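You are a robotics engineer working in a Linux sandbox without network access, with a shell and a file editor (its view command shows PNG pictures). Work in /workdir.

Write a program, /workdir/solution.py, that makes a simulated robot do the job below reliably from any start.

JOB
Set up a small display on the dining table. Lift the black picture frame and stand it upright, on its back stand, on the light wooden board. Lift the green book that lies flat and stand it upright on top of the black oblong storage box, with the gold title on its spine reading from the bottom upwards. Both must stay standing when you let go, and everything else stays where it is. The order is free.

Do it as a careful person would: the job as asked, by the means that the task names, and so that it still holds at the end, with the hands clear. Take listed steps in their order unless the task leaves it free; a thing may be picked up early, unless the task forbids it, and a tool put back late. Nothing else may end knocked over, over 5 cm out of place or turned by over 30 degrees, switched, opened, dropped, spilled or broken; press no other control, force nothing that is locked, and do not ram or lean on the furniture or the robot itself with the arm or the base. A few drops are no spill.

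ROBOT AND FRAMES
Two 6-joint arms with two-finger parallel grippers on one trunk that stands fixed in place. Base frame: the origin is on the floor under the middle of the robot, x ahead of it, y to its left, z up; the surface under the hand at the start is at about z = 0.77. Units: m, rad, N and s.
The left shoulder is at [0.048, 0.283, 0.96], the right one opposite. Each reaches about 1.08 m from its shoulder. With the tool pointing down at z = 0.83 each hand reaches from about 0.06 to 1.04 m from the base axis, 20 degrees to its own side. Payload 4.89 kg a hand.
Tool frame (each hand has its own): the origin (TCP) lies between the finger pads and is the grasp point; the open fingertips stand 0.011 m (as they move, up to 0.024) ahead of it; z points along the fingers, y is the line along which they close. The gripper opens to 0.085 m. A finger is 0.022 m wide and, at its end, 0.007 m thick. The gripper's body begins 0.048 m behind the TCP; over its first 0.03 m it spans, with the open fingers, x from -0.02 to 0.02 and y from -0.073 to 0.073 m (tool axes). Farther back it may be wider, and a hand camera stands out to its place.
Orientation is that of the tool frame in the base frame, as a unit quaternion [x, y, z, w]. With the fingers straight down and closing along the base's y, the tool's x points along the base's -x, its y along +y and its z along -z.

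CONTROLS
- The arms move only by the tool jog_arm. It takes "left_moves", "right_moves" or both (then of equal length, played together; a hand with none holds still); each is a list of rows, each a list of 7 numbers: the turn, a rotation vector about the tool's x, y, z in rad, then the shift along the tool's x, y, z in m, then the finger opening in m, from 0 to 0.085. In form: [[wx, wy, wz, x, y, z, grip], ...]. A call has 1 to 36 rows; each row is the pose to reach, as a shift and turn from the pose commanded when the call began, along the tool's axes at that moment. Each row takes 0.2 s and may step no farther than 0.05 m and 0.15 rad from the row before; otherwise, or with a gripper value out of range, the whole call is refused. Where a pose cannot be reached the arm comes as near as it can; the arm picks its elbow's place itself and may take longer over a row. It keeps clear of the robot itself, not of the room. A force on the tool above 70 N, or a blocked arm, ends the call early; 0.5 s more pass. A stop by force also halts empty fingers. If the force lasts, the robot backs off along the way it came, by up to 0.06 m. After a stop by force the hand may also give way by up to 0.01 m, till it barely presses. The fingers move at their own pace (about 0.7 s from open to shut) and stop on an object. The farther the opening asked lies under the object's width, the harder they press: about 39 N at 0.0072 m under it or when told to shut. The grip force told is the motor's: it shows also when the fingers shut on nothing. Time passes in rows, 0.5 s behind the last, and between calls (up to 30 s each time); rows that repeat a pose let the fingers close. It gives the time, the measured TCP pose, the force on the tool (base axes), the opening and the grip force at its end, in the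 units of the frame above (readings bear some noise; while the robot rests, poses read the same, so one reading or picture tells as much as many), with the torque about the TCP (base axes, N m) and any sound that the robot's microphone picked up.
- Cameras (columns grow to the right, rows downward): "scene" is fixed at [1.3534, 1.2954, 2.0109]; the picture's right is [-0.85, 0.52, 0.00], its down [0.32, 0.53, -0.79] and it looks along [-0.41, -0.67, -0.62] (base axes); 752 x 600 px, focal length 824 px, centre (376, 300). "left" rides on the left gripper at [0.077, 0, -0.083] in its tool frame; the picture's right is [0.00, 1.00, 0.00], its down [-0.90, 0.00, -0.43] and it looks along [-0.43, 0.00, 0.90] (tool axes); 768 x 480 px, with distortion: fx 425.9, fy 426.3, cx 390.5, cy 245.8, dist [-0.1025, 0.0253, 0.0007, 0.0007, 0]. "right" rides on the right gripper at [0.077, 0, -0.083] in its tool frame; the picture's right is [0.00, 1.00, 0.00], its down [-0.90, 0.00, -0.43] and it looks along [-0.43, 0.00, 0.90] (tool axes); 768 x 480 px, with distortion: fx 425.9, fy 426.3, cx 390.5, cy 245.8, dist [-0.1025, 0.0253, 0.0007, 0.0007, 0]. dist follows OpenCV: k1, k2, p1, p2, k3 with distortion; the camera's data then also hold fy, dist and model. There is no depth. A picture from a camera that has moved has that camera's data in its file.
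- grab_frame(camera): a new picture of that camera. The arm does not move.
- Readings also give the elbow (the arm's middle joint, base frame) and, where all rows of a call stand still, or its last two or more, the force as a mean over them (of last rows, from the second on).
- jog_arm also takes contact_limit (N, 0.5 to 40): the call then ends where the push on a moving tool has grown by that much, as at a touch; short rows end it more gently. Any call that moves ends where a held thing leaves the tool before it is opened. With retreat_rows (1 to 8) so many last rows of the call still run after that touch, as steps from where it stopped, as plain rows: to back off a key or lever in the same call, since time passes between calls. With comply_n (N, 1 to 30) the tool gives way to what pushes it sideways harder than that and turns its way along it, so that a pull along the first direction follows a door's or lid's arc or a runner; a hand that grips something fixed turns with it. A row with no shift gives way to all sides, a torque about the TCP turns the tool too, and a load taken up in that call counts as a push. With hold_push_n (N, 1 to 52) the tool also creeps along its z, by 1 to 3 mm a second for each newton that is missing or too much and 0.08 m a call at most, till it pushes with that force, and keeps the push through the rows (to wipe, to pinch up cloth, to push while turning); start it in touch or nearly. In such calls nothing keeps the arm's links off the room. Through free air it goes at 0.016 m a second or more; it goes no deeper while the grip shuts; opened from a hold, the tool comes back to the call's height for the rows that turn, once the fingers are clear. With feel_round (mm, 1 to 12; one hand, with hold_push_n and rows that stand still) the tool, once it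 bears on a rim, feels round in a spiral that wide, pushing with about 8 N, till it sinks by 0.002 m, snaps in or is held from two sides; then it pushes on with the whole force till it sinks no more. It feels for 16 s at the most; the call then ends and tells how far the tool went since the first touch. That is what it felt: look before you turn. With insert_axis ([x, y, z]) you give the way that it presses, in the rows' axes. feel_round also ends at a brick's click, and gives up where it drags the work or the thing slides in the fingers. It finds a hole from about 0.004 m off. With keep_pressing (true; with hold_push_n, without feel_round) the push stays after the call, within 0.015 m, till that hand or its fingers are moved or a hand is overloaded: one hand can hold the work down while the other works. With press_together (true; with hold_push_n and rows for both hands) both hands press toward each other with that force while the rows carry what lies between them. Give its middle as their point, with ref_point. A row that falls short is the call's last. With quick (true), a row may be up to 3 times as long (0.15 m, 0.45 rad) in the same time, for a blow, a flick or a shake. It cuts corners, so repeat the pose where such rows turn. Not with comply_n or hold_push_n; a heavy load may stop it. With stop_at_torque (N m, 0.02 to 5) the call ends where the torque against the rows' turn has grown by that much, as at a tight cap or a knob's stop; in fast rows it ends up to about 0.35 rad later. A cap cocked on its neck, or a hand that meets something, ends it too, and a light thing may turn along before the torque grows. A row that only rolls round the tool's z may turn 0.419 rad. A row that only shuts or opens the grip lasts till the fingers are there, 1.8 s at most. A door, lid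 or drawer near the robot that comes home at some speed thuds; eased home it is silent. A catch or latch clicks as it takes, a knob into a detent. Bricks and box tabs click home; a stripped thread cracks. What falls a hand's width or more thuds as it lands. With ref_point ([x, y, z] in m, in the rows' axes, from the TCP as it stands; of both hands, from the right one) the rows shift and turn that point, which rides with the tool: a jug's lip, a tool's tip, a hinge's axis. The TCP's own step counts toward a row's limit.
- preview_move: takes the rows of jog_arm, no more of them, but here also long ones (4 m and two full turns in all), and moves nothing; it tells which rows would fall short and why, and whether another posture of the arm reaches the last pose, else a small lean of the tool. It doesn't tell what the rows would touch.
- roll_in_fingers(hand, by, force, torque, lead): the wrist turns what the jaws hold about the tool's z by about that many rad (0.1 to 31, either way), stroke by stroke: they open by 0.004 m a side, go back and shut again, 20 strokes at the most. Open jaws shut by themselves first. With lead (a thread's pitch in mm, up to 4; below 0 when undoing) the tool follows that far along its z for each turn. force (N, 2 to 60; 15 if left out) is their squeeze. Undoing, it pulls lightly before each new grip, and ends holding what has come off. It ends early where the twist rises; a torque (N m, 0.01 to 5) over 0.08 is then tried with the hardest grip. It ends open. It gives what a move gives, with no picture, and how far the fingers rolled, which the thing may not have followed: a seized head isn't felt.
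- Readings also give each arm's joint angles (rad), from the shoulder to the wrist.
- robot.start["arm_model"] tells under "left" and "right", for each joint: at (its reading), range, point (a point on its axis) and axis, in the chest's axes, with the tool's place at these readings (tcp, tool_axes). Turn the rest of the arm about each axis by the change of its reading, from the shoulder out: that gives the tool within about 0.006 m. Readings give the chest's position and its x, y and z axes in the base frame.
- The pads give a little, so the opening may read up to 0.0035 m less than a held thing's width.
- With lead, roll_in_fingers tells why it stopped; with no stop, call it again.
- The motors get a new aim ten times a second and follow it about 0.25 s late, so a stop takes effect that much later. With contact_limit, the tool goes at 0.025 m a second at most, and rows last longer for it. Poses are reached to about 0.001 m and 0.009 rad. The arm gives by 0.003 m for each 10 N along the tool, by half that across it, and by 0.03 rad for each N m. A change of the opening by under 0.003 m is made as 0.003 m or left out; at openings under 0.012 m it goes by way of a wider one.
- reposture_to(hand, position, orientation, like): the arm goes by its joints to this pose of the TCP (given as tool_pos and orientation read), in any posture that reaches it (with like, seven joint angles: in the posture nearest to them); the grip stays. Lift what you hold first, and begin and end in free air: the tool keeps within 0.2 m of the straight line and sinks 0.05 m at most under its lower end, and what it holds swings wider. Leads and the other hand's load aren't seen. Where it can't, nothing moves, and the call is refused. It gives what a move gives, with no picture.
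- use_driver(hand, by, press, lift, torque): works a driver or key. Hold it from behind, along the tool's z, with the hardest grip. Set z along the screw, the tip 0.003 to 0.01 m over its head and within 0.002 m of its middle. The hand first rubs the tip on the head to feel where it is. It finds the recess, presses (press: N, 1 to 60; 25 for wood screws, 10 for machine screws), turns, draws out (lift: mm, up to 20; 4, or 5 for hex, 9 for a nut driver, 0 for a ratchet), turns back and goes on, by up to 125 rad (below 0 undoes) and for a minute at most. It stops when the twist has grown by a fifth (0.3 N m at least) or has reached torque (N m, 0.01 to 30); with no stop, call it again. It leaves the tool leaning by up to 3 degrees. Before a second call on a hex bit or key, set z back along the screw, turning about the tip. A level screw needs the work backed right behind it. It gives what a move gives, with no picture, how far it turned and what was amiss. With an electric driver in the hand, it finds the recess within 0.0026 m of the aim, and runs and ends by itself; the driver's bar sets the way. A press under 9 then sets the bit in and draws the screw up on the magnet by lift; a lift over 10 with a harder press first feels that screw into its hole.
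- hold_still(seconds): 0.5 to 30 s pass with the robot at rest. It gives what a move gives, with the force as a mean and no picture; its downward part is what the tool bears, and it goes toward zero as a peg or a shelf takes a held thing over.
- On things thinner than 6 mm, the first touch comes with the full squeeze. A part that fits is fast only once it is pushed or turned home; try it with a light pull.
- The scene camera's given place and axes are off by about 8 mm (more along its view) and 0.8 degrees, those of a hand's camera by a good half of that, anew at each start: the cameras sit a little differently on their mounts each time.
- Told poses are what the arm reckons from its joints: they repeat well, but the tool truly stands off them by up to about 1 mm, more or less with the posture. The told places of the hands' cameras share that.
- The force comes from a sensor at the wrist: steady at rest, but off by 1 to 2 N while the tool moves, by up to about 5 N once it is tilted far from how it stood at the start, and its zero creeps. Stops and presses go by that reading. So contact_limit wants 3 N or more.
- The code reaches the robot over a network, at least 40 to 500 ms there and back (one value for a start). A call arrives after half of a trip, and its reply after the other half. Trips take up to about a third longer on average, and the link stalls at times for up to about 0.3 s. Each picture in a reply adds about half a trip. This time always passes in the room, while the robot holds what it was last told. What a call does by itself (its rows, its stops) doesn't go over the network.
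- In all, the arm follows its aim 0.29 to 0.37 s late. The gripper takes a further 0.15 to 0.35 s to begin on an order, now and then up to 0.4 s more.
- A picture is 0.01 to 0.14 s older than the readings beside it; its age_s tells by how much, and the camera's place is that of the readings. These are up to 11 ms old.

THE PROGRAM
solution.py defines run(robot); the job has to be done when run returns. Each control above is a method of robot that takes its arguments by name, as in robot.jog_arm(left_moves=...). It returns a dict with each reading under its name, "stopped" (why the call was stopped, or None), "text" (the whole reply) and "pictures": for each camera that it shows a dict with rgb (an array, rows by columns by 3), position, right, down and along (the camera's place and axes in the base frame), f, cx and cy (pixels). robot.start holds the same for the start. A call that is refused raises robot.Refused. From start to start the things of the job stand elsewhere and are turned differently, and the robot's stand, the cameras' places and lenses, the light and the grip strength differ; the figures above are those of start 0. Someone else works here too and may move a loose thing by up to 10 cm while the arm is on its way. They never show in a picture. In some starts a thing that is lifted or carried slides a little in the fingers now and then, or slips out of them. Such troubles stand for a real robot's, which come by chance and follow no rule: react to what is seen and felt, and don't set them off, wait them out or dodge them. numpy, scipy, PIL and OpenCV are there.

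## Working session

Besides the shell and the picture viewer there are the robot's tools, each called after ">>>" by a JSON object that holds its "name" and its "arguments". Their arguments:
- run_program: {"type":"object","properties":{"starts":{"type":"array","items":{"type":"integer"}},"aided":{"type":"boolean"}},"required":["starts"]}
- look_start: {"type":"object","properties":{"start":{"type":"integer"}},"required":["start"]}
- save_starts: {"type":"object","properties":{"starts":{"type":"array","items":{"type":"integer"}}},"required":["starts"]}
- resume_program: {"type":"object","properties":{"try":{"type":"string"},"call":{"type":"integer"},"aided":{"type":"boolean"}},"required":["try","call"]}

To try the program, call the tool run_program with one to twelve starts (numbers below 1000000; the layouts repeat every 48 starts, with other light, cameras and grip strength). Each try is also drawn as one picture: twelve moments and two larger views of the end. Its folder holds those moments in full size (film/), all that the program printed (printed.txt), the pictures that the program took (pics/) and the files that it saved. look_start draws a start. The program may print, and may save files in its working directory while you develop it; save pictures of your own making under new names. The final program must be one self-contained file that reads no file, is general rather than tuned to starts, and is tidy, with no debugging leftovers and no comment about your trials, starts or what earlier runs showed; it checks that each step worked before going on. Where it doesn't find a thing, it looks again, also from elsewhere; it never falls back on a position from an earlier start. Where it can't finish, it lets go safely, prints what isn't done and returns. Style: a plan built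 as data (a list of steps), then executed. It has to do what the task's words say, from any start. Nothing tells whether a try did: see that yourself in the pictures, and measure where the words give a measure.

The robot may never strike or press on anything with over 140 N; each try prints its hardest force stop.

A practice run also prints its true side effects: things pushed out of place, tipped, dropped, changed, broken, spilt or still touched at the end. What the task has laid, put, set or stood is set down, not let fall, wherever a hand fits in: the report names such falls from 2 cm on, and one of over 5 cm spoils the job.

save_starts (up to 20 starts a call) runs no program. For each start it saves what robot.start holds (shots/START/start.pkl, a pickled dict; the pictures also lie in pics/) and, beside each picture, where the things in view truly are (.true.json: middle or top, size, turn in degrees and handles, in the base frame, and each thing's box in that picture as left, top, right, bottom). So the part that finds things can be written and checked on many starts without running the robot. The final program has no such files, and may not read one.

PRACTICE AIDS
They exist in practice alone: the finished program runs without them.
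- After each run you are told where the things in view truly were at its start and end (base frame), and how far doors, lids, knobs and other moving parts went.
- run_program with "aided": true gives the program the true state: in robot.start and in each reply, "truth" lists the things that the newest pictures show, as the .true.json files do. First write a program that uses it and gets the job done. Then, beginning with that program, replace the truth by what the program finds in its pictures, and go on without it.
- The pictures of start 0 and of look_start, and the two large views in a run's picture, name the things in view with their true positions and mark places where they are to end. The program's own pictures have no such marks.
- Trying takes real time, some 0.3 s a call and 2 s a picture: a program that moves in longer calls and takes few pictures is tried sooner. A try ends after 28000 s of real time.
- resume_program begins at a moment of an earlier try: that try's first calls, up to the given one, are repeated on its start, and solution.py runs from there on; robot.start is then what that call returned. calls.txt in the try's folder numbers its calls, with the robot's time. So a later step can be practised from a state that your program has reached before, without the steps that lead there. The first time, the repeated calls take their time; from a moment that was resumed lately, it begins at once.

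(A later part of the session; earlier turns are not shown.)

```bash
cd /workdir/dev/parts; cat 00* 10_geometry.py 15_things.py 20_arm.py 2>/dev/null
```

```text
"""Stand the picture frame on the board, and the book on the storage box with its title reading upward.

The things are found by fitting their outlines to the pictures of all three cameras, and are looked at again
before each move that depends on them. PLAN, at the end of the file, lists the steps.
"""
import itertools
from collections import namedtuple

import cv2
import numpy as np
from scipy.linalg import block_diag
from scipy.spatial.transform import Rotation

X, Y, UP = np.eye(3)
TABLE_Z = 0.77
OPEN = 0.085


# ---------------------------------------------------------------- geometry

def pose(rotation=np.eye(3), place=(0, 0, 0)):
    result = np.eye(4)
    result[:3, :3], result[:3, 3] = rotation, place
    return result


def shift(offset):
    return pose(place=offset)


def turn(axis, angle, about=(0, 0, 0)):
    rotation = Rotation.from_rotvec(np.asarray(axis, float) * angle).as_matrix()
    return pose(rotation, about - rotation @ about)


def inverse(p):
    return pose(p[:3, :3].T, -p[:3, :3].T @ p[:3, 3])


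def apply(p, points):
    """Carry points (k, 3) by one pose or by a stack of poses."""
    return np.asarray(points, float) @ np.swapaxes(p[..., :3, :3], -1, -2) + p[..., None, :3, 3]


def unit(v):
    return v / np.maximum(np.linalg.norm(v, axis=-1, keepdims=True), 1e-12)


def rotvec(p):
    return Rotation.from_matrix(p[..., :3, :3]).as_rotvec()


def gap(a, b):
    """Distance and angle between two poses."""
    return np.linalg.norm(a[:3, 3] - b[:3, 3]), np.linalg.norm(rotvec(inverse(a) @ b))


def line(a, b, step=0.015, swing=0.06):
    """Poses from a (left out) straight to b."""
    distance, angle = gap(a, b)
    count = max(1, int(np.ceil(max(distance / step, angle / swing))))
    t = np.arange(1, count + 1)[:, None] / count
    result = np.tile(np.eye(4), (count, 1, 1))
    result[:, :3, :3] = a[:3, :3] @ Rotation.from_rotvec(t * rotvec(inverse(a) @ b)).as_matrix()
    result[:, :3, 3] = a[:3, 3] + t * (b[:3, 3] - a[:3, 3])
    return result


def polyline(*poses):
    return np.concatenate([poses[0][None]] + [line(a, b) for a, b in zip(poses, poses[1:])])


def filled(rows, step):
    """Rows of numbers with as many more between them as keep each change under the step."""
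    return np.vstack([rows[0]] + [np.linspace(a, b, int(np.abs((b - a) / step).max()) + 2)[1:]
                                  for a, b in zip(rows, rows[1:])])


def backed(tool, distance):
    return tool @ shift((0, 0, -distance))


def raised(p, height):
    return shift(UP * height) @ p


def heading(p):
    return np.arctan2(p[1, 0], p[0, 0])


def standing(x, y, z, yaw):
    return shift((x, y, z)) @ turn(UP, yaw)


def wrap(angle):
    return (angle + np.pi) % (2 * np.pi) - np.pi


class Block(namedtuple("Block", "pose half girth", defaults=(0.0,))):
    """A box, widened by girth round its own z: with no half width, a cylinder."""

    def distance(self, points):
        out = np.maximum(np.abs((points - self.pose[:3, 3]) @ self.pose[:3, :3]) - self.half, 0)
        return np.hypot(np.maximum(np.hypot(out[..., 0], out[..., 1]) - self.girth, 0), out[..., 2])

    def moved(self, p):
        return self._replace(pose=p @ self.pose)

    def corners(self):
        return apply(self.pose, np.array(list(itertools.product((-1, 1), repeat=3))) * self.half)

    def lattice(self, spacing=0.035):
        axes = [np.linspace(-h, h, int(np.ceil(2 * h / spacing)) + 1) for h in self.half]
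        return apply(self.pose, list(itertools.product(*axes)))


def block(low, high):
    low, high = np.array(low, float), np.array(high, float)
    return Block(shift((low + high) / 2), (high - low) / 2)


# ---------------------------------------------------------------- the things
# Each has its origin in the middle of its underside as it stands, z up, x along its width.
# The frame's back stand points along its +y. The book's title reads along its +z.

FRAME_HEIGHT, FRAME_DEPTH, FRAME_THICK = 0.33, 0.122, 0.022
BOOK_HEIGHT, BOOK_THICK = 0.2, 0.026
BOARD_TOP, BOX_TOP, CANISTER_TOP = 0.02, 0.125, 0.15
TOPS = {"board": BOARD_TOP, "box": BOX_TOP}
SHAPES = {
    "frame": [block((-0.145, -FRAME_THICK / 2, 0), (0.145, FRAME_THICK / 2, FRAME_HEIGHT)),
              block((-0.06, FRAME_THICK / 2, 0), (0.06, FRAME_DEPTH - FRAME_THICK / 2, 0.008))],
    "book": [block((-0.075, -BOOK_THICK / 2, 0), (0.075, BOOK_THICK / 2, BOOK_HEIGHT))],
    "board": [block((-0.15, -0.1, 0), (0.15, 0.1, BOARD_TOP))],
    "box": [block((-0.145, -0.12, 0), (0.145, 0.12, BOX_TOP))],
    "canister": [Block(shift(UP * CANISTER_TOP / 2), UP * CANISTER_TOP / 2, 0.05)],
}
# Other furniture stands beside the table, so the arms keep out of there.
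BESIDE_TABLE = [block((0.62, 0.6, 0), (2, 2, 1.07)), block((0.35, 0.74, 0), (2, 2, 1.4)),
                block((-1, -2, 0), (2, -0.95, 2.5))]


def solids(world, without=()):
    return [part.moved(place) for name, place in world.items() if name not in without for part in SHAPES[name]]


def corners(name, place):
    return apply(place, np.concatenate([part.corners() for part in SHAPES[name]]))


def middle(name, place):
    return (place @ SHAPES[name][0].pose)[:3, 3]


def underside(name, place):
    return corners(name, place)[:, 2].min()


def half_turned(name, place, axis):
    return place @ turn(axis, np.pi, SHAPES[name][0].pose[:3, 3])


def lookalikes(name, place):
    """All the poses at which a thing has the same outline."""
    axes = {"frame": [], "book": [X, Y, UP]}.get(name, [UP])
    return [place] + [half_turned(name, place, axis) for axis in axes]


def overhang(points, base, place):
    """How far points stand out over the rim of the board or the box, seen from above."""
    return (np.abs(apply(inverse(place), points)[:, :2]) - SHAPES[base][0].half[:2]).max()


def settled(name, place, world):
    """The pose set exactly on the level that the thing rests on; None if it leans or hangs."""
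    axis, centre = np.abs(place[2, :3]).argmax(), middle(name, place)
    lean = np.cross(place[:3, axis] * np.sign(place[2, axis]), UP)
    place = turn(lean, 1, centre) @ place
    levels = [0, CANISTER_TOP] if name == "book" else [0]
    levels += [top for base, top in TOPS.items() if base in world and overhang(centre, base, world[base]) < 0]
    rise = min(TABLE_Z + np.array(levels) - underside(name, place), key=abs)
    return raised(place, rise) if np.linalg.norm(lean) < 0.045 and abs(rise) < 0.007 else None


# ---------------------------------------------------------------- the arms' shape and reach

ROBOT_STAND = [block((-0.14, -0.58, 0.7), (0.2, 0.58, 0.80)),
               Block(shift((-0.07, 0, 1.4)), np.array([0, 0, 0.7]), 0.04)]
# With the wrist straighter than this, the tool's pose hardly fixes the joints.
BENT = 0.36


def bent(q, side):
    """The same joint angles with the wrist just safely bent to one side."""
    return np.where(np.arange(6) == 4, np.copysign(BENT + 0.1, side), q)


def hand_spheres(opening):
    """Centres (tool frame) and radii of spheres that cover the gripper and its camera."""
    spheres = [(0, 0, z, 0.044) for z in (-0.20, -0.16, -0.122)]
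    spheres += [(0.085, 0, -0.095, 0.022), (0.055, 0, -0.112, 0.014), (-0.044, 0, -0.107, 0.028),
                (0, 0, -0.07, 0.024)]
    for side in (-1, 1):
        spheres += [(0, side * 0.032, -0.075, 0.024), (0, side * (0.03 + 0.27 * opening), -0.062, 0.022),
                    (0, side * (0.012 + opening / 2), -0.034, 0.019),
                    (0, side * (0.006 + opening / 2), -0.012, 0.013),
                    (0, side * (0.003 + opening / 2), 0.008 - 0.09 * opening, 0.012)]
    spheres = np.array(spheres)
    return spheres[:, :3], spheres[:, 3]


class Arm:
    """Closed-form kinematics of one arm. The right arm is worked out as a mirrored left one."""

    def __init__(self, name, start):
        model = start["arm_model"][name]
        points, axes, limits = (np.delete(np.array(model[key], float), 2, 0) for key in ("point", "axis", "range"))
        self.mirror = np.array([1, 1 if name == "left" else -1, 1.0])
        self.shoulder = points[0] + start["chest position"]
        self.base = self.shoulder * self.mirror
        self.low, self.high = limits[:, 0] + 0.04, limits[:, 1] - 0.04
        # The elbow is never quite straight, and neither it nor the wrist folds so far that the arm meets itself.
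        self.low[2], self.high[2], self.low[4], self.high[4] = 0.12, 2.735, -2.58, 2.58
        self.upper = np.linalg.norm(np.cross(points[2] - points[1], axes[1]))
        self.fore = np.linalg.norm(np.cross(points[3] - points[2], axes[1]))
        self.inset = abs((points[4] - points[0]) @ axes[1])
        self.wrist = np.linalg.norm(points[5] - points[4] - ((points[5] - points[4]) @ axes[5]) * axes[5])
        self.hand = abs((model["tcp"] - points[4]) @ axes[5])

    def _chain(self, q):
        q1, q2, q3, q4, q5, q6 = np.atleast_2d(q).T[..., None]
        out, side = np.cos(q1) * X - np.sin(q1) * Y, np.sin(q1) * X + np.cos(q1) * Y
        pitch = q2 + q3 - q4
        along, across = np.cos(pitch) * out - np.sin(pitch) * UP, np.sin(pitch) * out + np.cos(pitch) * UP
        elbow = self.base + self.upper * (np.sin(q2) * out + np.cos(q2) * UP)
        wrist = elbow + self.fore * (np.sin(q2 + q3) * out + np.cos(q2 + q3) * UP)
        centre = wrist - self.inset * side + self.wrist * along
        z = -np.cos(q5) * side - np.sin(q5) * across
        x = -np.cos(q6) * along + np.sin(q6) * np.cross(z, along)
        tool = np.tile(np.eye(4), (len(z), 1, 1))
        tool[:, :3, :3] = np.stack([x, np.cross(z, x), z], -1) * np.outer(self.mirror, self.mirror)
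        tool[:, :3, 3] = (centre + self.hand * z) * self.mirror
        return tool, side, elbow, wrist, centre, along, z

    def tool(self, q):
        return self._chain(q)[0].reshape(np.shape(q)[:-1] + (4, 4))

    def outreach(self, q):
        """How far the wrist stands out from the arm's upright axis."""
        _, side, _, _, centre, _, _ = self._chain(q)
        return ((centre - self.base) * np.cross(side, UP)).sum(1)

    def joints(self, tools, bend):
        """Joint angles for a stack of tool poses, the wrist bent one way (+1) or the other; NaN out of reach."""
        rotation = tools[:, :3, :3] * np.outer(self.mirror, self.mirror)
        x, z = rotation[:, :, 0], rotation[:, :, 2]
        centre = tools[:, :3, 3] * self.mirror - self.hand * z - self.base
        with np.errstate(invalid="ignore", divide="ignore"):
            q1 = -np.arctan2(centre[:, 1], centre[:, 0]) - np.arcsin(self.inset / np.hypot(*centre[:, :2].T))
            out = np.outer(np.cos(q1), X) - np.outer(np.sin(q1), Y)
            q5 = bend * np.arccos(np.clip(-(z * np.cross(UP, out)).sum(1), -1, 1))
            pitch = np.arctan2(-bend * (z * out).sum(1), -bend * z[:, 2])
            along = np.cos(pitch)[:, None] * out - np.outer(np.sin(pitch), UP)
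            wrist = centre - self.wrist * along
            ahead, above = (wrist * out).sum(1), wrist[:, 2]
            q3 = np.arccos((ahead ** 2 + above ** 2 - self.upper ** 2 - self.fore ** 2) / (2 * self.upper * self.fore))
            q2 = np.arctan2(ahead, above) - np.arctan2(self.fore * np.sin(q3), self.upper + self.fore * np.cos(q3))
            q4 = (q2 + q3 - pitch - self.low[3]) % (2 * np.pi) + self.low[3]
            q6 = np.arctan2((x * np.cross(z, along)).sum(1), -(x * along).sum(1))
        q = np.stack([q1, q2, q3, q4, q5, q6], 1)
        q[~((q > self.low) & (q < self.high)).all(1)] = np.nan
        return q

    def spheres(self, q, opening):
        """Tool poses, and the centres, radii and link numbers of spheres that cover the arm."""
        tool, side, elbow, wrist, centre, along, z = self._chain(q)
        base = self.base + 0 * side
        capsules = [(0, base - 0.1 * UP, base + 0.015 * UP, 0.064, 3),
                    (0, base - 0.05 * side, base - 0.155 * side, 0.062, 3),
                    (1, base - 0.138 * side, elbow - 0.138 * side, 0.052, 10),
                    (2, elbow - 0.147 * side, elbow - 0.01 * side, 0.058, 4),
                    (3, elbow - 0.007 * side, wrist - 0.007 * side, 0.042, 11),
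                    (4, wrist + 0.013 * side, wrist - self.inset * side, 0.043, 5),
                    (4, centre - 0.115 * along, centre, 0.043, 4),
                    (5, centre - 0.02 * z, centre + 0.02 * z, 0.043, 2)]
        centres = [np.stack([a + t * (b - a) for t in np.linspace(0, 1, n)], 1) * self.mirror
                   for _, a, b, _, n in capsules]
        radii = [np.full(n, radius) for _, _, _, radius, n in capsules]
        links = [np.full(n, link) for link, _, _, _, n in capsules]
        on_hand, hand_radii = hand_spheres(opening)
        return (tool, np.concatenate(centres + [apply(tool, on_hand)], 1),
                np.concatenate(radii + [hand_radii]), np.concatenate(links + [np.full(len(on_hand), 6)]))


def sphere_gap(centres_a, radii_a, centres_b, radii_b):
    squares = ((centres_a ** 2).sum(-1)[..., :, None] + (centres_b ** 2).sum(-1)[..., None, :]
               - 2 * centres_a @ np.swapaxes(centres_b, -1, -2))
    return (np.sqrt(np.maximum(squares, 0)) - radii_a[:, None] - radii_b).min((-1, -2))


class Space:
    """The room that one arm has among the obstacles and the other arm, with a load (tool-frame blocks) or none."""

    def __init__(self, arm, obstacles, other, opening=OPEN, load=(), floor=TABLE_Z):
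        self.arm, self.obstacles, self.other = arm, obstacles + ROBOT_STAND + BESIDE_TABLE, other
        self.opening, self.floor = opening, floor
        self.load = np.concatenate([part.lattice() for part in load]) if load else np.zeros((0, 3))

    def clearance(self, q):
        """Least gap at each row of joint angles."""
        tool, centres, radii, links = self.arm.spheres(q, self.opening)
        centres = np.concatenate([centres, apply(tool, self.load)], 1)
        radii, links = np.append(radii, np.zeros(len(self.load))), np.append(links, np.full(len(self.load), 7))
        moving, moving_radii = centres[:, links > 0], radii[links > 0]
        gaps = [(moving[..., 2] - moving_radii - self.floor).min(1), self.arm.outreach(q) - 0.06,
                sphere_gap(moving, moving_radii, *self.other) - 0.02]
        gaps += [(obstacle.distance(moving) - moving_radii).min(1) for obstacle in self.obstacles]
        for far, near in ((links >= 4, links <= 1), (links >= 6, np.isin(links, (2, 3))), (links == 7, links == 4)):
            if far.any():
                gaps.append(sphere_gap(centres[:, far], radii[far], centres[:, near], radii[near]))
        return np.min(gaps, 0)

    def follows(self, tools, bend, margin):
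        """Joint angles along tool poses, or None if the arm can't follow them smoothly and keep the margin."""
        q = self.arm.joints(tools, bend)
        if np.isnan(q).any() or (np.abs(q[:, 4]) < BENT).any() or (np.abs(np.diff(q, axis=0)) > 0.4).any():
            return None
        return q if self.clearance(q).min() >= margin else None

    def leads_on(self, tools, bend, margin):
        """The same from where the arm is: if that is tight already, the way need only get no tighter."""
        start = self.arm.joints(tools[:1], bend)
        return None if np.isnan(start).any() else self.follows(tools, bend, min(margin, self.clearance(start)[0] - 0.003))

    @staticmethod
    def legs(corners):
        """The corners of a way, with more of them so that a straight wrist is passed by that joint alone."""
        result = [corners[0]]
        for a, b in zip(corners, corners[1:]):
            if a[4] * b[4] < 0:
                crossing = a + (b - a) * a[4] / (a[4] - b[4])
                result += [bent(crossing, a[4]), bent(crossing, b[4])]
            result.append(b)
        return result

    def free(self, a, b, margin):
        if min(abs(a[4]), abs(b[4])) < BENT:
            return False
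        q = filled(self.legs([a, b]), 0.04)
        return self.clearance(q[::5]).min() >= margin and self.clearance(q).min() >= margin

    def route(self, a, b, margin=0.03, tries=1500):
        """Joint-space corners of a free way from a to b (two trees grown toward each other), or None."""
        if abs(a[4]) < BENT:
            a = max(bent(a, 1), bent(a, -1), key=lambda q: min(margin, self.clearance(q)[0]) + 0.001 * q[4] * b[4])
        margin = min(margin, self.clearance([a, b]).min() - 0.003)
        if self.free(a, b, margin):
            return self.legs([a, b])
        rng = np.random.default_rng(0)
        low = np.maximum(np.minimum(a, b) - 0.8, self.arm.low)
        high = np.minimum(np.maximum(a, b) + 0.8, self.arm.high)
        trees = [[[a]], [[b]]]
        for count in range(tries):
            grown, other = trees[count % 2], trees[1 - count % 2]
            aim = rng.uniform(low, high) if rng.random() < 0.5 else a + rng.random() * (b - a) + rng.normal(0, 0.4, 6)
            aim = np.clip(aim, low, high)
            way = min(grown, key=lambda w: np.linalg.norm(w[-1] - aim))
            new = way[-1] + (aim - way[-1]) * min(1, 0.6 / np.linalg.norm(aim - way[-1]))
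            if not self.free(way[-1], new, margin):
                continue
            grown.append(way + [new])
            rest = min(other, key=lambda w: np.linalg.norm(w[-1] - new))
            if self.free(new, rest[-1], margin):
                whole = grown[-1] + rest[::-1]
                return self._shortened(self.legs(whole[::-1] if count % 2 else whole), margin, rng)
        return None

    def _shortened(self, corners, margin, rng):
        for _ in range(40):
            i, j = sorted(rng.choice(len(corners) - 1, 2, replace=False))
            a = corners[i] + rng.random() * (corners[i + 1] - corners[i])
            b = corners[j] + rng.random() * (corners[j + 1] - corners[j])
            if self.free(a, b, margin):
                corners = corners[:i + 1] + self.legs([a, b]) + corners[j + 1:]
        kept = [0]
        while kept[-1] < len(corners) - 1:
            i = kept[-1]
            kept.append(next((j for j in range(len(corners) - 1, i + 1, -1)
                              if self.free(corners[i], corners[j], margin)), i + 1))
        return self.legs([corners[i] for i in kept])
```

```bash
cd /workdir/dev/parts; cat 30_rig.py 40_plans.py
```

```text
# ---------------------------------------------------------------- moving the robot

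Pace = namedtuple("Pace", "step swing")
BRISK, STEADY, GENTLE, CREEP = Pace(0.04, 0.12), Pace(0.018, 0.075), Pace(0.01, 0.04), Pace(0.004, 0.04)
OTHER = {"left": "right", "right": "left"}
ASTRAY = "the arm left its way"


class Trouble(Exception):
    """A step did not work out; the message says how."""


def camera_pose(picture):
    axes = np.column_stack([picture[key] for key in ("right", "down", "along")])
    return pose(Rotation.from_matrix(axes).as_matrix(), picture["position"])


class Rig:
    """The robot with its latest readings, moved along paths of joint angles."""

    def __init__(self, robot):
        self.robot, self.reading = robot, robot.start
        self.arms = {hand: Arm(hand, robot.start) for hand in ("left", "right")}
        self.opening = dict.fromkeys(self.arms, OPEN)
        self.mounts = {hand: inverse(self.tool(hand)) @ camera_pose(robot.start["pictures"][hand]) for hand in self.arms}

    def tool(self, hand):
        return pose(Rotation.from_quat(self.reading[hand + "_orientation"]).as_matrix(),
                    self.reading[hand + "_tool_pos"])

    def joints(self, hand):
        return np.delete(self.reading[hand + "_joint angles"], 2)

    def bend(self, hand):
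        return 1 if self.joints(hand)[4] > 0 else -1

    def width(self, hand):
        return self.reading[hand + "_gripper_width"]

    def spheres(self, hand):
        _, centres, radii, _ = self.arms[hand].spheres(self.joints(hand), self.width(hand))
        return centres[0], radii

    def all_spheres(self):
        return [np.concatenate(column) for column in zip(*map(self.spheres, self.arms))]

    def pictures(self, cameras):
        return {camera: self.robot.grab_frame(camera=camera)["pictures"][camera] for camera in cameras}

    def _jog(self, hand, tools, openings=None, **options):
        relative = inverse(self.tool(hand)) @ tools
        if openings is None:
            openings = np.full(len(tools), self.opening[hand])
        rows = np.column_stack([rotvec(relative), relative[:, :3, 3], openings])
        try:
            self.reading = self.robot.jog_arm(**{hand + "_moves": rows.tolist()}, **options)
        except self.robot.Refused as refusal:
            raise Trouble(f"a move of the {hand} arm was refused: {refusal}") from refusal
        return self.reading["stopped"]

    def follow(self, hand, q, pace, **options):
        """Run along joint angles, easing in and out. Returns why it stopped early, or None."""
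        arm = self.arms[hand]
        q = filled(np.vstack([self.joints(hand), q]), 0.02)
        tools = arm.tool(q)
        steps = np.linalg.inv(tools[:-1]) @ tools[1:]
        rows = np.max([np.linalg.norm(steps[:, :3, 3], axis=1) / pace.step,
                       np.linalg.norm(rotvec(steps), axis=1) / pace.swing,
                       np.abs(np.diff(q, axis=0)).max(1) / (1.3 * pace.swing)], 0)
        clock = np.concatenate([[0], np.cumsum(rows + 1e-6)])
        begin = 0.0
        while begin < clock[-1]:
            end = clock[-1]
            if end - begin > 32:
                # A call must not end where the wrist is straight: there its way on is ambiguous.
                ends = clock[(clock > begin + 8) & (clock < min(begin + 32, end - 4)) & (np.abs(q[:, 4]) > BENT)]
                end = ends[-1] if len(ends) else begin + 32
            count = int(np.ceil(end - begin)) + 2
            speed = np.minimum(np.minimum(np.arange(1, count + 1), np.arange(count, 0, -1)) / 3, 1)
            moments = begin + (end - begin) * np.cumsum(speed) / speed.sum()
            aims = np.column_stack([np.interp(moments, clock, angle) for angle in q.T])
            stopped = self._jog(hand, arm.tool(aims), **options)
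            if stopped:
                return stopped
            if np.abs(self.joints(hand) - aims[-1]).max() > 0.25 or gap(self.tool(hand), arm.tool(aims[-1]))[0] > 0.015:
                return ASTRAY
            begin = end
        return None

    def straight(self, hand, *tools):
        """Joint angles along straight ways from here through tool poses, as far as the arm reaches."""
        q = self.arms[hand].joints(polyline(self.tool(hand), *tools), self.bend(hand))
        return q[np.isnan(q).any(1).cumsum() == 0]

    def set_fingers(self, hand, opening, rows=1):
        """Bring the fingers to an opening, spread over so many rows, and let them settle."""
        ramp = np.linspace(self.width(hand), opening, rows + 1)[1:]
        self.opening[hand] = opening
        openings = np.clip(np.concatenate([ramp, [opening] * 2]), 0, OPEN)
        self._jog(hand, np.tile(self.tool(hand), (len(openings), 1, 1)), openings)


# ---------------------------------------------------------------- planning the handling

GRIP_DEPTH = 0.021
HOVER = {"frame": 0.03, "book": 0.045}
SKIM = 0.008
MARGIN = 0.012

# key: which of the grips it is; enter: joint angles from the waiting pose to the thing; grip: the tool's pose in the
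# thing's frame once the fingers are shut; tip: joint angles that tilt the thing first, the fingers narrowed round it.
Pick = namedtuple("Pick", "key enter grip tip narrow", defaults=(None, None))


def pinch(place, slant, roll):
    """Tool pose that closes across a thing's y and points down its z, slanted toward its x."""
    y, z = roll * Y, np.sin(slant) * X - np.cos(slant) * UP
    return pose(np.stack([np.cross(y, z), y, z], 1), place)


def top_grips(height):
    """Grips over the middle of the top edge: from anywhere else a thing would swivel between the pads."""
    for slant in (0, 5, -5, 10, -10, 15, -15, 22, -22, 30, -30, 37, -37):
        for roll in (1, -1):
            if abs(slant) < 25 or roll * slant < 0:
                yield (slant, roll), pinch(UP * (height - GRIP_DEPTH), np.radians(slant), roll)


def straddling_width(tool):
    """Opening at which fingers that lean across the frame's top bar are clear of it (tool in its frame), or None."""
    for opening in np.arange(FRAME_THICK, OPEN - 0.004, 0.002):
        tip = 0.024 - 0.013 * (opening / OPEN) ** 2
        pads = apply(tool, list(itertools.product((-0.011, 0.011), (-opening / 2, opening / 2),
                                                  np.linspace(-0.045, tip, 16))))
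        if np.abs(pads[pads[:, 2] < FRAME_HEIGHT, 1]).min() > FRAME_THICK / 2 + 0.003:
            return opening + 0.004
    return None


class Planner:
    """Ways for one hand to handle one thing, in the world as last seen. Where there is none, a method gives None."""

    def __init__(self, rig, world, hand, name=None):
        self.world, self.name, self.arm, self.other = world, name, rig.arms[hand], rig.spheres(OTHER[hand])
        self.room = Space(self.arm, solids(world), self.other)
        self.around = Space(self.arm, solids(world, (name,)), self.other)

    def laden(self, grip, floor=TABLE_Z):
        load = [part.moved(inverse(grip)) for part in SHAPES[self.name]]
        return Space(self.arm, solids(self.world, (self.name,)), self.other, 0.025, load, floor)

    def homeward(self, place):
        return unit((self.arm.shoulder - place[:3, 3]) * (1, 1, 0))

    def plain_pick(self, key, place, grip, bend=1, back_off=0.07):
        enter = self.around.follows(polyline(backed(place @ grip, back_off), place @ grip), bend, MARGIN)
        return None if enter is None else Pick(key, enter, grip)

    def leaves(self, tool, bend):
        """Joint angles that take the open hand off the thing."""
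        for distance, onward in itertools.product((0.07, 0.045, 0.038), (self.homeward(tool) + 0.3 * UP, UP)):
            clear = backed(tool, distance / max(-tool[2, 2], 0.8))
            way = self.around.leads_on(polyline(tool, clear, shift(0.05 * onward) @ clear), bend, MARGIN)
            if way is not None:
                return way
        return None

    def stands(self, goal, grip):
        """Whether the thing can be let down on a goal, and left there."""
        tool = goal @ grip
        down = self.around.follows(polyline(raised(tool, HOVER[self.name]), tool), 1, MARGIN)
        return down is not None and self.leaves(tool, 1) is not None


class FramePlanner(Planner):
    """The frame is taken by its top bar and carried upright, a little higher than the board."""

    def tipping_picks(self, key, grip, lean):
        """For a frame too far off for an upright hand: straddle its top bar leaning, then tip it toward the robot."""
        frame = self.world["frame"]
        side = np.sign(self.homeward(frame) @ frame[:3, 1])
        edge = Y * (FRAME_DEPTH - FRAME_THICK / 2 if side > 0 else -FRAME_THICK / 2)
        leaning = turn(X, -side * lean, grip[:3, 3]) @ grip
        enter = self.around.follows(polyline(raised(backed(frame @ leaning, 0.05), 0.03), frame @ leaning), 1, MARGIN)
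        if enter is None or (narrow := straddling_width(leaning)) is None:
            return
        for tilt in np.radians(np.arange(5, 31, 3)):
            tools = [frame @ turn(X, -side * tilt * t, edge) @ turn(X, -side * lean * (1 - t), grip[:3, 3]) @ grip
                     for t in np.linspace(0, 1, 25)]
            if (tip := self.around.follows(np.array(tools), 1, MARGIN)) is not None:
                yield Pick(key, enter, grip, tip, narrow)

    def picks(self, leans, favourite):
        grips = {(slant, roll, lean): grip for lean in leans for (slant, roll), grip in top_grips(FRAME_HEIGHT)}
        for key in sorted(grips, key=lambda k: (k != favourite, abs(k[0]) + 2 * k[2] + 20 * (k[2] > 0))):
            if key[2]:
                yield from itertools.islice(self.tipping_picks(key, grips[key], np.radians(key[2])), 3)
            elif pick := self.plain_pick(key, self.world["frame"], grips[key]):
                yield pick

    def pick(self, favourite=None, leans=(0, 10, 18, 26, 34, 42)):
        """The most upright grip with which the frame can be brought all the way."""
        for pick in itertools.islice(self.picks(leans, favourite), 60):
            lift = self.lift(self.arm.tool((pick.enter if pick.tip is None else pick.tip)[-1]), pick.grip)
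            if lift is not None and self.carry(self.arm.tool(lift[-1]), pick.grip, tries=14):
                return pick
        return None

    def corner_pick(self, favourite=None):
        """A grip on the nearer top corner, by which the frame can be drawn along its own width."""
        frame = self.world["frame"]
        side = np.sign(self.homeward(frame) @ frame[:3, 0])
        keys = sorted((k for k in itertools.product((35, 45, 55, 65), (side, -side)) if k[0] > 0),
                      key=lambda k: k != favourite)
        for slant, roll in keys:
            grip = pinch((side * 0.12, 0, FRAME_HEIGHT - GRIP_DEPTH), np.radians(-side * slant), roll)
            pick = self.plain_pick((slant, roll), frame, grip, back_off=0.08)
            if pick and pick.enter[:, 2].min() > 0.25 and self.drawing(frame @ grip, grip) is not None:
                return pick
        return None

    def drawing(self, tool, grip):
        """Joint angles that draw the frame by its corner, raised a little, to where an upright hand gets at it."""
        frame, space = tool @ inverse(grip), self.laden(grip, TABLE_Z - 0.03)
        for slants, distance in itertools.product((16, 31), np.arange(0.06, 0.32, 0.03)):
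            move = shift(np.sign(grip[0, 3]) * distance * frame[:3, 0])
            picks = (self.plain_pick(key, move @ frame, top) for key, top in top_grips(FRAME_HEIGHT)
                     if abs(key[0]) < slants)
            if any(pick and pick.enter[:, 2].min() > 0.4 for pick in picks):
                way = space.leads_on(polyline(tool, raised(tool, SKIM), raised(move @ tool, SKIM), move @ tool), 1, 0.02)
                if way is not None and self.leaves(move @ tool, 1) is not None:
                    return way
        return None

    def lift(self, tool, grip):
        """Joint angles up to the height for carrying. A tilted frame can't stand, so it is righted first, low down."""
        frame, space = tool @ inverse(grip), self.laden(grip, TABLE_Z - 0.03)
        level, height = underside("frame", frame), TABLE_Z + BOARD_TOP + HOVER["frame"]
        for skim, distance in itertools.product((level + SKIM, height), np.arange(0, 0.31, 0.02)):
            upright = standing(*(frame[:3, 3] + distance * self.homeward(frame))[:2], height, heading(frame))
            if not self.arm.joints((upright @ grip)[None], 1)[0, 2] > 0.25:
                continue
            frames = [raised(place, skim - underside("frame", place)) for place in polyline(frame, upright)]
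            way = space.leads_on(polyline(tool, *(np.array(frames) @ grip), upright @ grip), 1, MARGIN)
            if way is not None:
                return way
        return None

    def carry(self, tool, grip, tries=40):
        """From the lifted frame: joint angles to just over the board, and the frame's goal on it."""
        frame, space, rng = tool @ inverse(grip), self.laden(grip), np.random.default_rng(0)
        hover, ends = HOVER["frame"], []
        lifted = raised(tool, max(0.0, TABLE_Z + BOARD_TOP + hover - underside("frame", frame)))
        for half_turn in (0, np.pi):
            goal = self.world["board"] @ turn(UP, half_turn) @ shift((0, (FRAME_THICK - FRAME_DEPTH) / 2, BOARD_TOP))
            if self.stands(goal, grip):
                # Of the two ways round, only one may stay within the range of the last joint.
                short = wrap(heading(goal) - heading(frame))
                ends += [(goal, swing) for swing in (short, short - np.sign(short) * 2 * np.pi) if abs(swing) < 4.8]
        here = np.append(frame[:2, 3], heading(frame))
        for attempt, (goal, swing) in itertools.product(range(tries), sorted(ends, key=lambda end: abs(end[1]))):
            # It is drawn in before it is turned, so that it sweeps nothing that stands farther out on the table.
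            last = np.append(goal[:2, 3], here[2] + swing)
            first = here + (last - here) * (0.35, 0.35, 0)
            height = hover + (0.17 if attempt > 0.7 * tries else 0)
            if attempt:
                first[:2] += rng.normal(0, 0.06, 2)
                last[:2] += rng.normal(0, 0.1, 2)
                first[0], last[0] = min(first[0], max(here[0] - 0.08, 0.8)), min(last[0], 0.85)
            stations = [standing(x, y, goal[2, 3] + height, yaw) @ grip for x, y, yaw in np.linspace(first, last, 4)]
            tools = polyline(lifted, *stations, raised(goal @ grip, height), raised(goal @ grip, hover))
            way = space.leads_on(tools, 1, 0.025 if attempt < tries / 2 else MARGIN)
            if way is not None:
                return way, goal
        return None


class BookPlanner(Planner):
    """The book is taken by the end that is to be its top. Its width stays level, so its weight never twists it."""

    def goals(self, grip):
        """Upright places on the box within reach, the most central and square ones first, with what each costs."""
        x, y, yaw = np.array(list(itertools.product(np.arange(-0.1, 0.101, 0.02), np.arange(-0.08, 0.081, 0.02),
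                                                    np.radians(np.arange(0, 360, 15))))).T
        (long, short, _), (wide, thick, _) = SHAPES["box"][0].half, SHAPES["book"][0].half
        cos, sin = np.abs(np.cos(yaw)), np.abs(np.sin(yaw))
        rim = np.minimum(long - np.abs(x) - wide * cos - thick * sin, short - np.abs(y) - wide * sin - thick * cos)
        goals = np.tile(np.eye(4), (len(x), 1, 1))
        goals[:, :3, :3] = Rotation.from_rotvec(np.outer(yaw, UP)).as_matrix()
        goals[:, :3, 3] = np.column_stack([x, y, np.full(len(x), BOX_TOP)])
        goals = self.world["box"] @ goals
        elbow = self.arm.joints(raised(goals @ grip, HOVER["book"] + 0.01), 1)[:, 2]
        cost = (np.hypot(x, y) + 0.015 * (cos * sin > 0.01) + 3 * np.maximum(0.04 - rim, 0)
                + 0.1 * np.maximum(0.45 - elbow, 0))
        usable = np.flatnonzero((rim > 0.022) & ~np.isnan(elbow))
        return [(cost[i], goals[i]) for i in usable[np.argsort(cost[usable])]]

    @staticmethod
    def attitude(tool, grip):
        """The gripped book as (x, y, z of the grip, heading of its width, its tilt about that)."""
        book = tool @ inverse(grip)
        unturned = turn(UP, -heading(book)) @ book
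        return np.append(tool[:3, 3], [heading(book), np.arctan2(unturned[2, 1], unturned[2, 2])])

    @staticmethod
    def level_way(grip, *attitudes):
        steps = filled(attitudes, np.array([0.015, 0.015, 0.015, 0.05, 0.05]))
        return np.array([standing(*step[:4]) @ turn(X, step[4]) @ pose(grip[:3, :3]) for step in steps])

    def bend(self, tool):
        """A hand that points about level reaches so near a book only with its wrist bent back."""
        return 1 if tool[2, 2] < -0.5 else -1

    def wrist_flip(self, tool, grip, rng):
        """One try at joint angles that bring the wrist over from bent back to bent forward."""
        space = self.laden(grip)
        roll = self.arm.joints(tool[None], -1)[0, 5]
        q1, q2, q3, crossing, last = rng.uniform((-0.45, -0.45, 1.5, 0.8, 0), (0.35, 0.35, 2.4, np.pi / 2, 0.5))
        stations = [(np.pi / 2, -0.8), (crossing, -BENT - 0.1), (crossing, BENT + 0.1), (last, 0.8)]
        q = filled(np.array([(q1, q2, q3, q2 + q3 - pitch, q5, roll + np.pi / 2 - pitch) for pitch, q5 in stations]), 0.05)
        for _ in range(4):
            slope = [(self.arm.tool(q + nudge * np.eye(6)[5]) @ inverse(grip))[:, 2, 0] for nudge in (0, 1e-3)]
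            q[:, 5] -= np.clip(1e-3 * slope[0] / (slope[1] - slope[0]), -0.5, 0.5)
        if not ((q > self.arm.low) & (q < self.arm.high)).all() or np.abs(np.diff(q, axis=0)).max() > 0.15:
            return None
        if space.clearance(q).min() < 0.035:
            return None
        here, there = self.attitude(tool, grip), self.attitude(self.arm.tool(q[0]), grip)
        there[3] = here[3] + wrap(there[3] - here[3])
        way = space.leads_on(self.level_way(grip, here, there), -1, 0.03)
        return None if way is None or np.abs(way[-1] - q[0]).max() > 0.15 else np.vstack([way, q[1:]])

    def effort(self, q):
        """Low for a way that stays low, ends near the box and keeps well clear of everything."""
        places = self.arm.tool(q)[:, :3, 3]
        return (2 * places[:, 2].max() + np.linalg.norm(places[-1, :2] - self.world["box"][:2, 3])
                - 2 * min(0.08, self.around.clearance(q[-40:]).min()))

    def approach(self, tool, grip, goals):
        """From a tool pose with the wrist bent forward: joint angles to just over a goal, and that goal."""
        space, here = self.laden(grip), self.attitude(tool, grip)
        ranked = sorted(goals[:60], key=lambda g: g[0] + 0.012 * abs(wrap(heading(g[1]) - here[3])))
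        for cost, goal in ranked[:8]:
            if cost > goals[0][0] + 0.04 or not self.stands(goal, grip):
                continue
            there = self.attitude(raised(goal @ grip, HOVER["book"]), grip)
            there[3] = here[3] + wrap(there[3] - here[3])
            hanging = here + (there - here) * (0.5, 0.5, 0, 0.5, 1)
            hanging[2] = max(there[2] + 0.02, min(here[2], there[2] + 0.1))
            for stations in ([hanging], []) if abs(here[4]) > 0.2 else ([], [hanging]):
                if (way := space.leads_on(self.level_way(grip, here, *stations, there), 1, 0.03)) is not None:
                    return way, goal
        return None

    def lift(self, tool, grip):
        return self.around.leads_on(polyline(tool, raised(tool, HOVER["book"])), self.bend(tool), 0.005)

    def carry(self, tool, grip, tries=150):
        """From the lifted book: joint angles to just over the box, and the book's goal on it."""
        goals, rng = self.goals(grip), np.random.default_rng(0)
        if self.bend(tool) > 0:
            return self.approach(tool, grip, goals)
        flips = (self.wrist_flip(tool, grip, rng) for _ in range(tries if goals else 0))
        for flip in sorted(itertools.islice((q for q in flips if q is not None), 30), key=self.effort):
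            if found := self.approach(self.arm.tool(flip[-1]), grip, goals):
                return np.vstack([flip, found[0]]), found[1]
        return None

    def pick(self, favourite=None):
        """The grip with which the book can be brought to the best place on the box."""
        book, picks = self.world["book"], []
        roomy = Space(self.arm, solids(self.world, ("book", "canister")), self.other)
        for key, grip in top_grips(BOOK_HEIGHT):
            pick = self.plain_pick(key, book, grip, self.bend(book @ grip), 0.048)
            if pick and (goals := self.goals(grip)):
                tight = max(0.0, 0.04 - roomy.clearance(pick.enter).min())
                picks.append((goals[0][0] + 0.0005 * abs(key[0]) + tight - 0.03 * (key == favourite), pick))
        for _, pick in sorted(picks, key=lambda ranked: ranked[0]):
            lift = self.lift(book @ pick.grip, pick.grip)
            if lift is not None and self.carry(self.arm.tool(lift[-1]), pick.grip):
                return pick
        return None
```

```bash
cd /workdir/dev/parts; cat 70_work.py
```

```text
# ---------------------------------------------------------------- the steps

Task = namedtuple("Task", "thing base hand planner thickness")

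ATTEMPTS = 6
TABLE_MIDDLE = np.array([0.74, -0.1, 0.8])
# Places for the hand cameras to watch from. The later pairs serve when a thing isn't found.
POSTS = [{"right": (0.30, -0.40, 1.50), "left": (0.30, 0.42, 1.50)},
         {"right": (0.50, -0.55, 1.42), "left": (0.50, 0.50, 1.45)},
         {"right": (0.48, -0.24, 1.45), "left": (0.46, 0.2, 1.45)}]


def aimed(eye, target):
    along = unit(np.subtract(target, eye))
    right = unit(np.cross(UP, along))
    return pose(np.stack([right, np.cross(along, right), along], 1), eye)


def differ(a, b, distance, angle):
    return bool((np.array(gap(a, b)) > (distance, angle)).any())


def needed(found, lack):
    if found is None:
        raise Trouble(lack)
    return found


class Work:
    """The steps of the job. Each one checks its outcome, and raises Trouble if it didn't work."""

    def __init__(self, robot):
        self.rig = Rig(robot)
        self.scene = Scene(self.rig)
        self.scene.look(robot.start["pictures"])
        self.places = self.scene.places
        self.pick = self.goal = None
        self.title_read, self.set_down_things, self.regrips = False, set(), 2
        # The moves (joint angles, finger opening) made since the hand was last where it could let go.
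        self.trail = []

    def planner(self, task):
        return task.planner(self.rig, self.places, task.hand, task.thing)

    def travel(self, hand, goal, pause=0.0):
        """Bring an empty hand to joint angles; from far off, only till it is within the pause's distance of them."""
        arm = self.rig.arms[hand]
        for _ in range(3):
            room = Planner(self.rig, self.places, hand).room
            q = filled(needed(room.route(self.rig.joints(hand), goal), f"no free way for the {hand} arm"), 0.04)
            distance = np.linalg.norm((arm.tool(q) - arm.tool(goal))[:, :3, 3], axis=1)
            stops = np.flatnonzero((distance >= pause) & (np.abs(q[:, 4]) > BENT))
            stopped = self.rig.follow(hand, q[:stops[-1] + 1] if distance[0] > 1.5 * pause and len(stops) else q, BRISK)
            if stopped != ASTRAY:
                break
        if stopped:
            raise Trouble(f"the {hand} arm stopped on its way: {stopped}")

    def aim(self, hand, eye, target):
        """Bring a hand's camera to a place, looking at a target. False if it can't get there."""
        tool = aimed(eye, target) @ inverse(self.rig.mounts[hand])
        if not differ(tool, self.rig.tool(hand), 0.03, 0.1):
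            return True
        room = Planner(self.rig, self.places, hand).room
        q = room.follows(tool[None], 1, 0.03)
        if q is None or room.route(self.rig.joints(hand), q[0]) is None:
            return False
        self.travel(hand, q[0])
        return True

    def watch(self, task):
        """Look at a task's thing and base with both hands well clear, from one pair of posts after another."""
        wanted = [task.thing, task.base]
        for posts in POSTS:
            target = TABLE_MIDDLE
            if all(name in self.places for name in RESTS):
                target = np.mean([middle(name, self.places[name]) for name in wanted], 0) * (1, 1, 0) + target * UP
            for hand in (task.hand, OTHER[task.hand]):
                self.aim(hand, posts[hand], target)
            self.scene.look()
            if self.scene.seen.issuperset(wanted) and all(name in self.places for name in RESTS):
                return
        for name in set(wanted) - self.scene.seen:
            raise Trouble(f"the {name} isn't to be seen")

    def read_title(self, task):
        """Find the book's spine and the way its title reads: these tell which end is to be the top."""
        eyes = []
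        for (out, up), hand, side in itertools.product(((0.27, 0.22), (0.32, 0.14), (0.2, 0.28)), OTHER, (1, -1)):
            centre, outward = middle("book", self.places["book"]), side * self.places["book"][:3, 0]
            eye = centre + out * outward + up * UP
            shoulder = self.rig.arms[hand].shoulder
            if outward @ (shoulder - centre) > -0.1 and shoulder[1] * eye[1] > 0:
                eyes.append((hand != task.hand, hand, eye, centre + 0.05 * outward))
        for _, hand, eye, target in sorted(eyes, key=lambda entry: entry[0]):
            if not self.aim(hand, eye, target):
                continue
            self.scene.look()
            book, view = self.places["book"], self.scene.sight.views[CAMERAS.index(hand)]
            if book[:3, 0] @ (view.eye - book[:3, 3]) < 0:
                book = half_turned("book", book, UP)
            sense = view.title_sense(book) if "book" in self.scene.seen else 0
            if hand != task.hand:
                self.aim(hand, POSTS[0][hand], TABLE_MIDDLE)
            if sense:
                self.places["book"], self.title_read = book if sense > 0 else half_turned("book", book, X), True
                return
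        if not self.title_read:
            raise Trouble("the title on the book's spine can't be read")

    def draw_nearer(self, task):
        """A frame too far off to be taken by its middle is first drawn nearer by a corner, where that is possible."""
        planner = self.planner(task)
        if planner.pick(leans=(0, 10, 18)) is None and planner.corner_pick() is not None:
            self.reach_for(task, FramePlanner.corner_pick)
            self.grasp(task)
            way = self.planner(task).drawing(self.rig.tool(task.hand), self.scene.grip)
            self.advance(task, needed(way, "no way to draw the frame nearer"), GENTLE)
            self.let_go(task)

    def reach_for(self, task, choose=None):
        """Bring the open hand just short of the thing, looking again on the way and once there."""
        choose, key = choose or task.planner.pick, None
        for _ in range(7):
            self.pick = needed(choose(self.planner(task), key), f"no grip on the {task.thing} is within reach")
            key, waiting = self.pick.key, self.pick.enter[0]
            there = not differ(self.rig.tool(task.hand), self.rig.arms[task.hand].tool(waiting), 0.015, 0.1)
            if there and np.abs(self.rig.joints(task.hand) - waiting).max() < 0.4:
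                return
            self.travel(task.hand, waiting, pause=0.16)
            self.scene.look()
            if task.thing not in self.scene.seen:
                raise Trouble(f"the {task.thing} is no longer where it was")
        raise Trouble(f"the {task.thing} doesn't stay put")

    def advance(self, task, q, pace, touch=None, until_touch=False):
        """Follow joint angles with a thing in or near the hand. Returns whether a touch that was felt for ended it."""
        rig, hand = self.rig, task.hand
        q = np.vstack([rig.joints(hand), q])
        stopped = rig.follow(hand, q, pace, **({"contact_limit": touch} if touch else {}))
        self.trail.append((q[:np.abs(q - rig.joints(hand)).max(1).argmin() + 1], rig.opening[hand]))
        if self.scene.held and ("left the tool" in (stopped or "") or not self.fingers_hold(task)):
            self.scene.release()
            self.trail.clear()
            raise Trouble(f"the {task.thing} slipped from the fingers")
        if stopped and not (until_touch and "force" in stopped):
            raise Trouble(f"the {hand} hand stopped: {stopped}")
        return bool(stopped)

    def fingers_hold(self, task):
        return abs(self.rig.width(task.hand) - task.thickness) < 0.006

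    def grasp(self, task):
        pick, place = self.pick, self.places[task.thing]
        self.advance(task, pick.enter, GENTLE, touch=6)
        self.scene.look()
        if differ(place, self.places[task.thing], 0.012, 0.07):
            raise Trouble(f"the {task.thing} has moved")
        self.set_down_things.discard(task.thing)
        if pick.tip is not None:
            self.rig.set_fingers(task.hand, pick.narrow, 4)
            self.advance(task, pick.tip, GENTLE)
        self.rig.set_fingers(task.hand, 0.0, 6)
        if not self.fingers_hold(task):
            raise Trouble(f"the fingers didn't shut on the {task.thing}")
        self.scene.hold(task.thing, task.hand, pick.grip)

    def lift(self, task):
        way = self.planner(task).lift(self.rig.tool(task.hand), self.scene.grip)
        self.advance(task, needed(way, f"no way to lift the {task.thing}"), GENTLE)
        self.trail.clear()
        self.scene.look()
        if self.regrips and self.scene.grip[2, 3] - self.pick.grip[2, 3] > 0.016:
            self.regrips -= 1
            raise Trouble(f"the {task.thing} has slid to the fingertips")

    def stretches(self, hand, q, length=0.15):
        """A way cut into lengths, wherever the hand points down."""
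        tools, cuts = self.rig.arms[hand].tool(q), [0]
        covered = np.cumsum(np.linalg.norm(np.diff(tools[:, :3, 3], axis=0, prepend=tools[:1, :3, 3]), axis=1))
        for i in np.flatnonzero((tools[:, 2, 2] < -0.6) & (q[:, 4] > 0.7) & (covered < covered[-1] - length / 2)):
            if covered[i] - covered[cuts[-1]] > length:
                cuts.append(i)
        return np.split(q, cuts[1:])

    def carry(self, task):
        """Bring the thing to just over its base. If it slides, or the base is moved, the way is planned anew."""
        for _ in range(6):
            grip, base = self.scene.grip, self.places[task.base]
            found = self.planner(task).carry(self.rig.tool(task.hand), grip)
            way, goal = needed(found, f"no free way for the {task.thing} to the {task.base}")
            self.goal = inverse(base) @ goal
            for stretch in self.stretches(task.hand, way):
                self.advance(task, stretch, STEADY)
                self.scene.look()
                if differ(grip, self.scene.grip, 0.012, 0.12) or differ(base, self.places[task.base], 0.012, 0.07):
                    break
            else:
                return
        raise Trouble(f"the {task.thing} doesn't come to rest over the {task.base}")

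    def lower(self, task, tool):
        """Go to just over a tool pose and on down past it, till the held thing bears. False if nothing is met."""
        over = raised(tool, max(0.0, self.rig.tool(task.hand)[2, 3] - tool[2, 3]))
        q = self.rig.straight(task.hand, over, raised(tool, -0.015))
        return self.advance(task, q, CREEP, touch=9, until_touch=True)

    def set_down(self, task):
        for _ in range(3):
            touched = self.lower(task, self.places[task.base] @ self.goal @ self.scene.grip)
            self.scene.look()
            if touched and underside(task.thing, self.places[task.thing]) < TABLE_Z + TOPS[task.base] + 0.006:
                self.set_down_things.add(task.thing)
                return
        raise Trouble(f"the {task.thing} doesn't come to bear on the {task.base}")

    def let_go(self, task):
        self.trail.clear()
        self.scene.release()
        self.rig.set_fingers(task.hand, OPEN, 8)
        way = self.planner(task).leaves(self.rig.tool(task.hand), self.rig.bend(task.hand))
        if way is not None:
            self.advance(task, way, STEADY)
            self.trail.clear()
        self.scene.look()

    def is_done(self, task):
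        """Whether the thing was set down, and was last seen upright on its base."""
        if task.thing not in self.set_down_things:
            return False
        place = settled(task.thing, self.places[task.thing], self.places)
        return (place is not None and place[2, 2] > 0.99 and abs(place[2, 3] - TABLE_Z - TOPS[task.base]) < 0.003
                and overhang(corners(task.thing, place), task.base, self.places[task.base]) < 0.012)

    def inspect(self, task):
        self.watch(task)
        if not self.is_done(task):
            raise Trouble(f"the {task.thing} doesn't stand well on the {task.base}")

    def back_out(self, task):
        """After trouble: go back to where the thing can be put down, put it down and take the hand off it."""
        rig, hand = self.rig, task.hand
        while self.trail:
            q, opening = self.trail.pop()
            if opening != rig.opening[hand]:
                self.scene.release()
                rig.set_fingers(hand, opening, 6)
            rig.follow(hand, q[::-1], STEADY, contact_limit=12)
        if self.scene.held and self.fingers_hold(task):
            tool = rig.tool(hand)
            self.lower(task, raised(tool, TABLE_Z - underside(task.thing, tool @ inverse(self.scene.grip))))
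        if rig.opening[hand] < OPEN:
            self.let_go(task)

    def carry_out(self, task, steps):
        """Run a task's steps, and after trouble run them again from the first."""
        for _ in range(ATTEMPTS):
            try:
                self.back_out(task)
                for step in steps:
                    step(self, task)
                return
            except Trouble as trouble:
                print(f"{task.thing}: {trouble}")


# ---------------------------------------------------------------- the plan

HANDLING = [Work.reach_for, Work.grasp, Work.lift, Work.carry, Work.set_down, Work.let_go, Work.inspect]
PLAN = [
    (Task("frame", "board", "right", FramePlanner, FRAME_THICK), [Work.watch, Work.draw_nearer] + HANDLING),
    (Task("book", "box", "left", BookPlanner, BOOK_THICK), [Work.watch, Work.read_title] + HANDLING),
]


def run(robot):
    work = Work(robot)
    # The second round puts right what has been disturbed meanwhile.
    for task, steps in PLAN * 2:
        if not work.is_done(task):
            work.carry_out(task, steps)
            work.carry_out(task, [])
    for task, _ in PLAN:
        print(f"{'Done' if work.is_done(task) else 'NOT done'}: the {task.thing} upright on the {task.base}.")
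```

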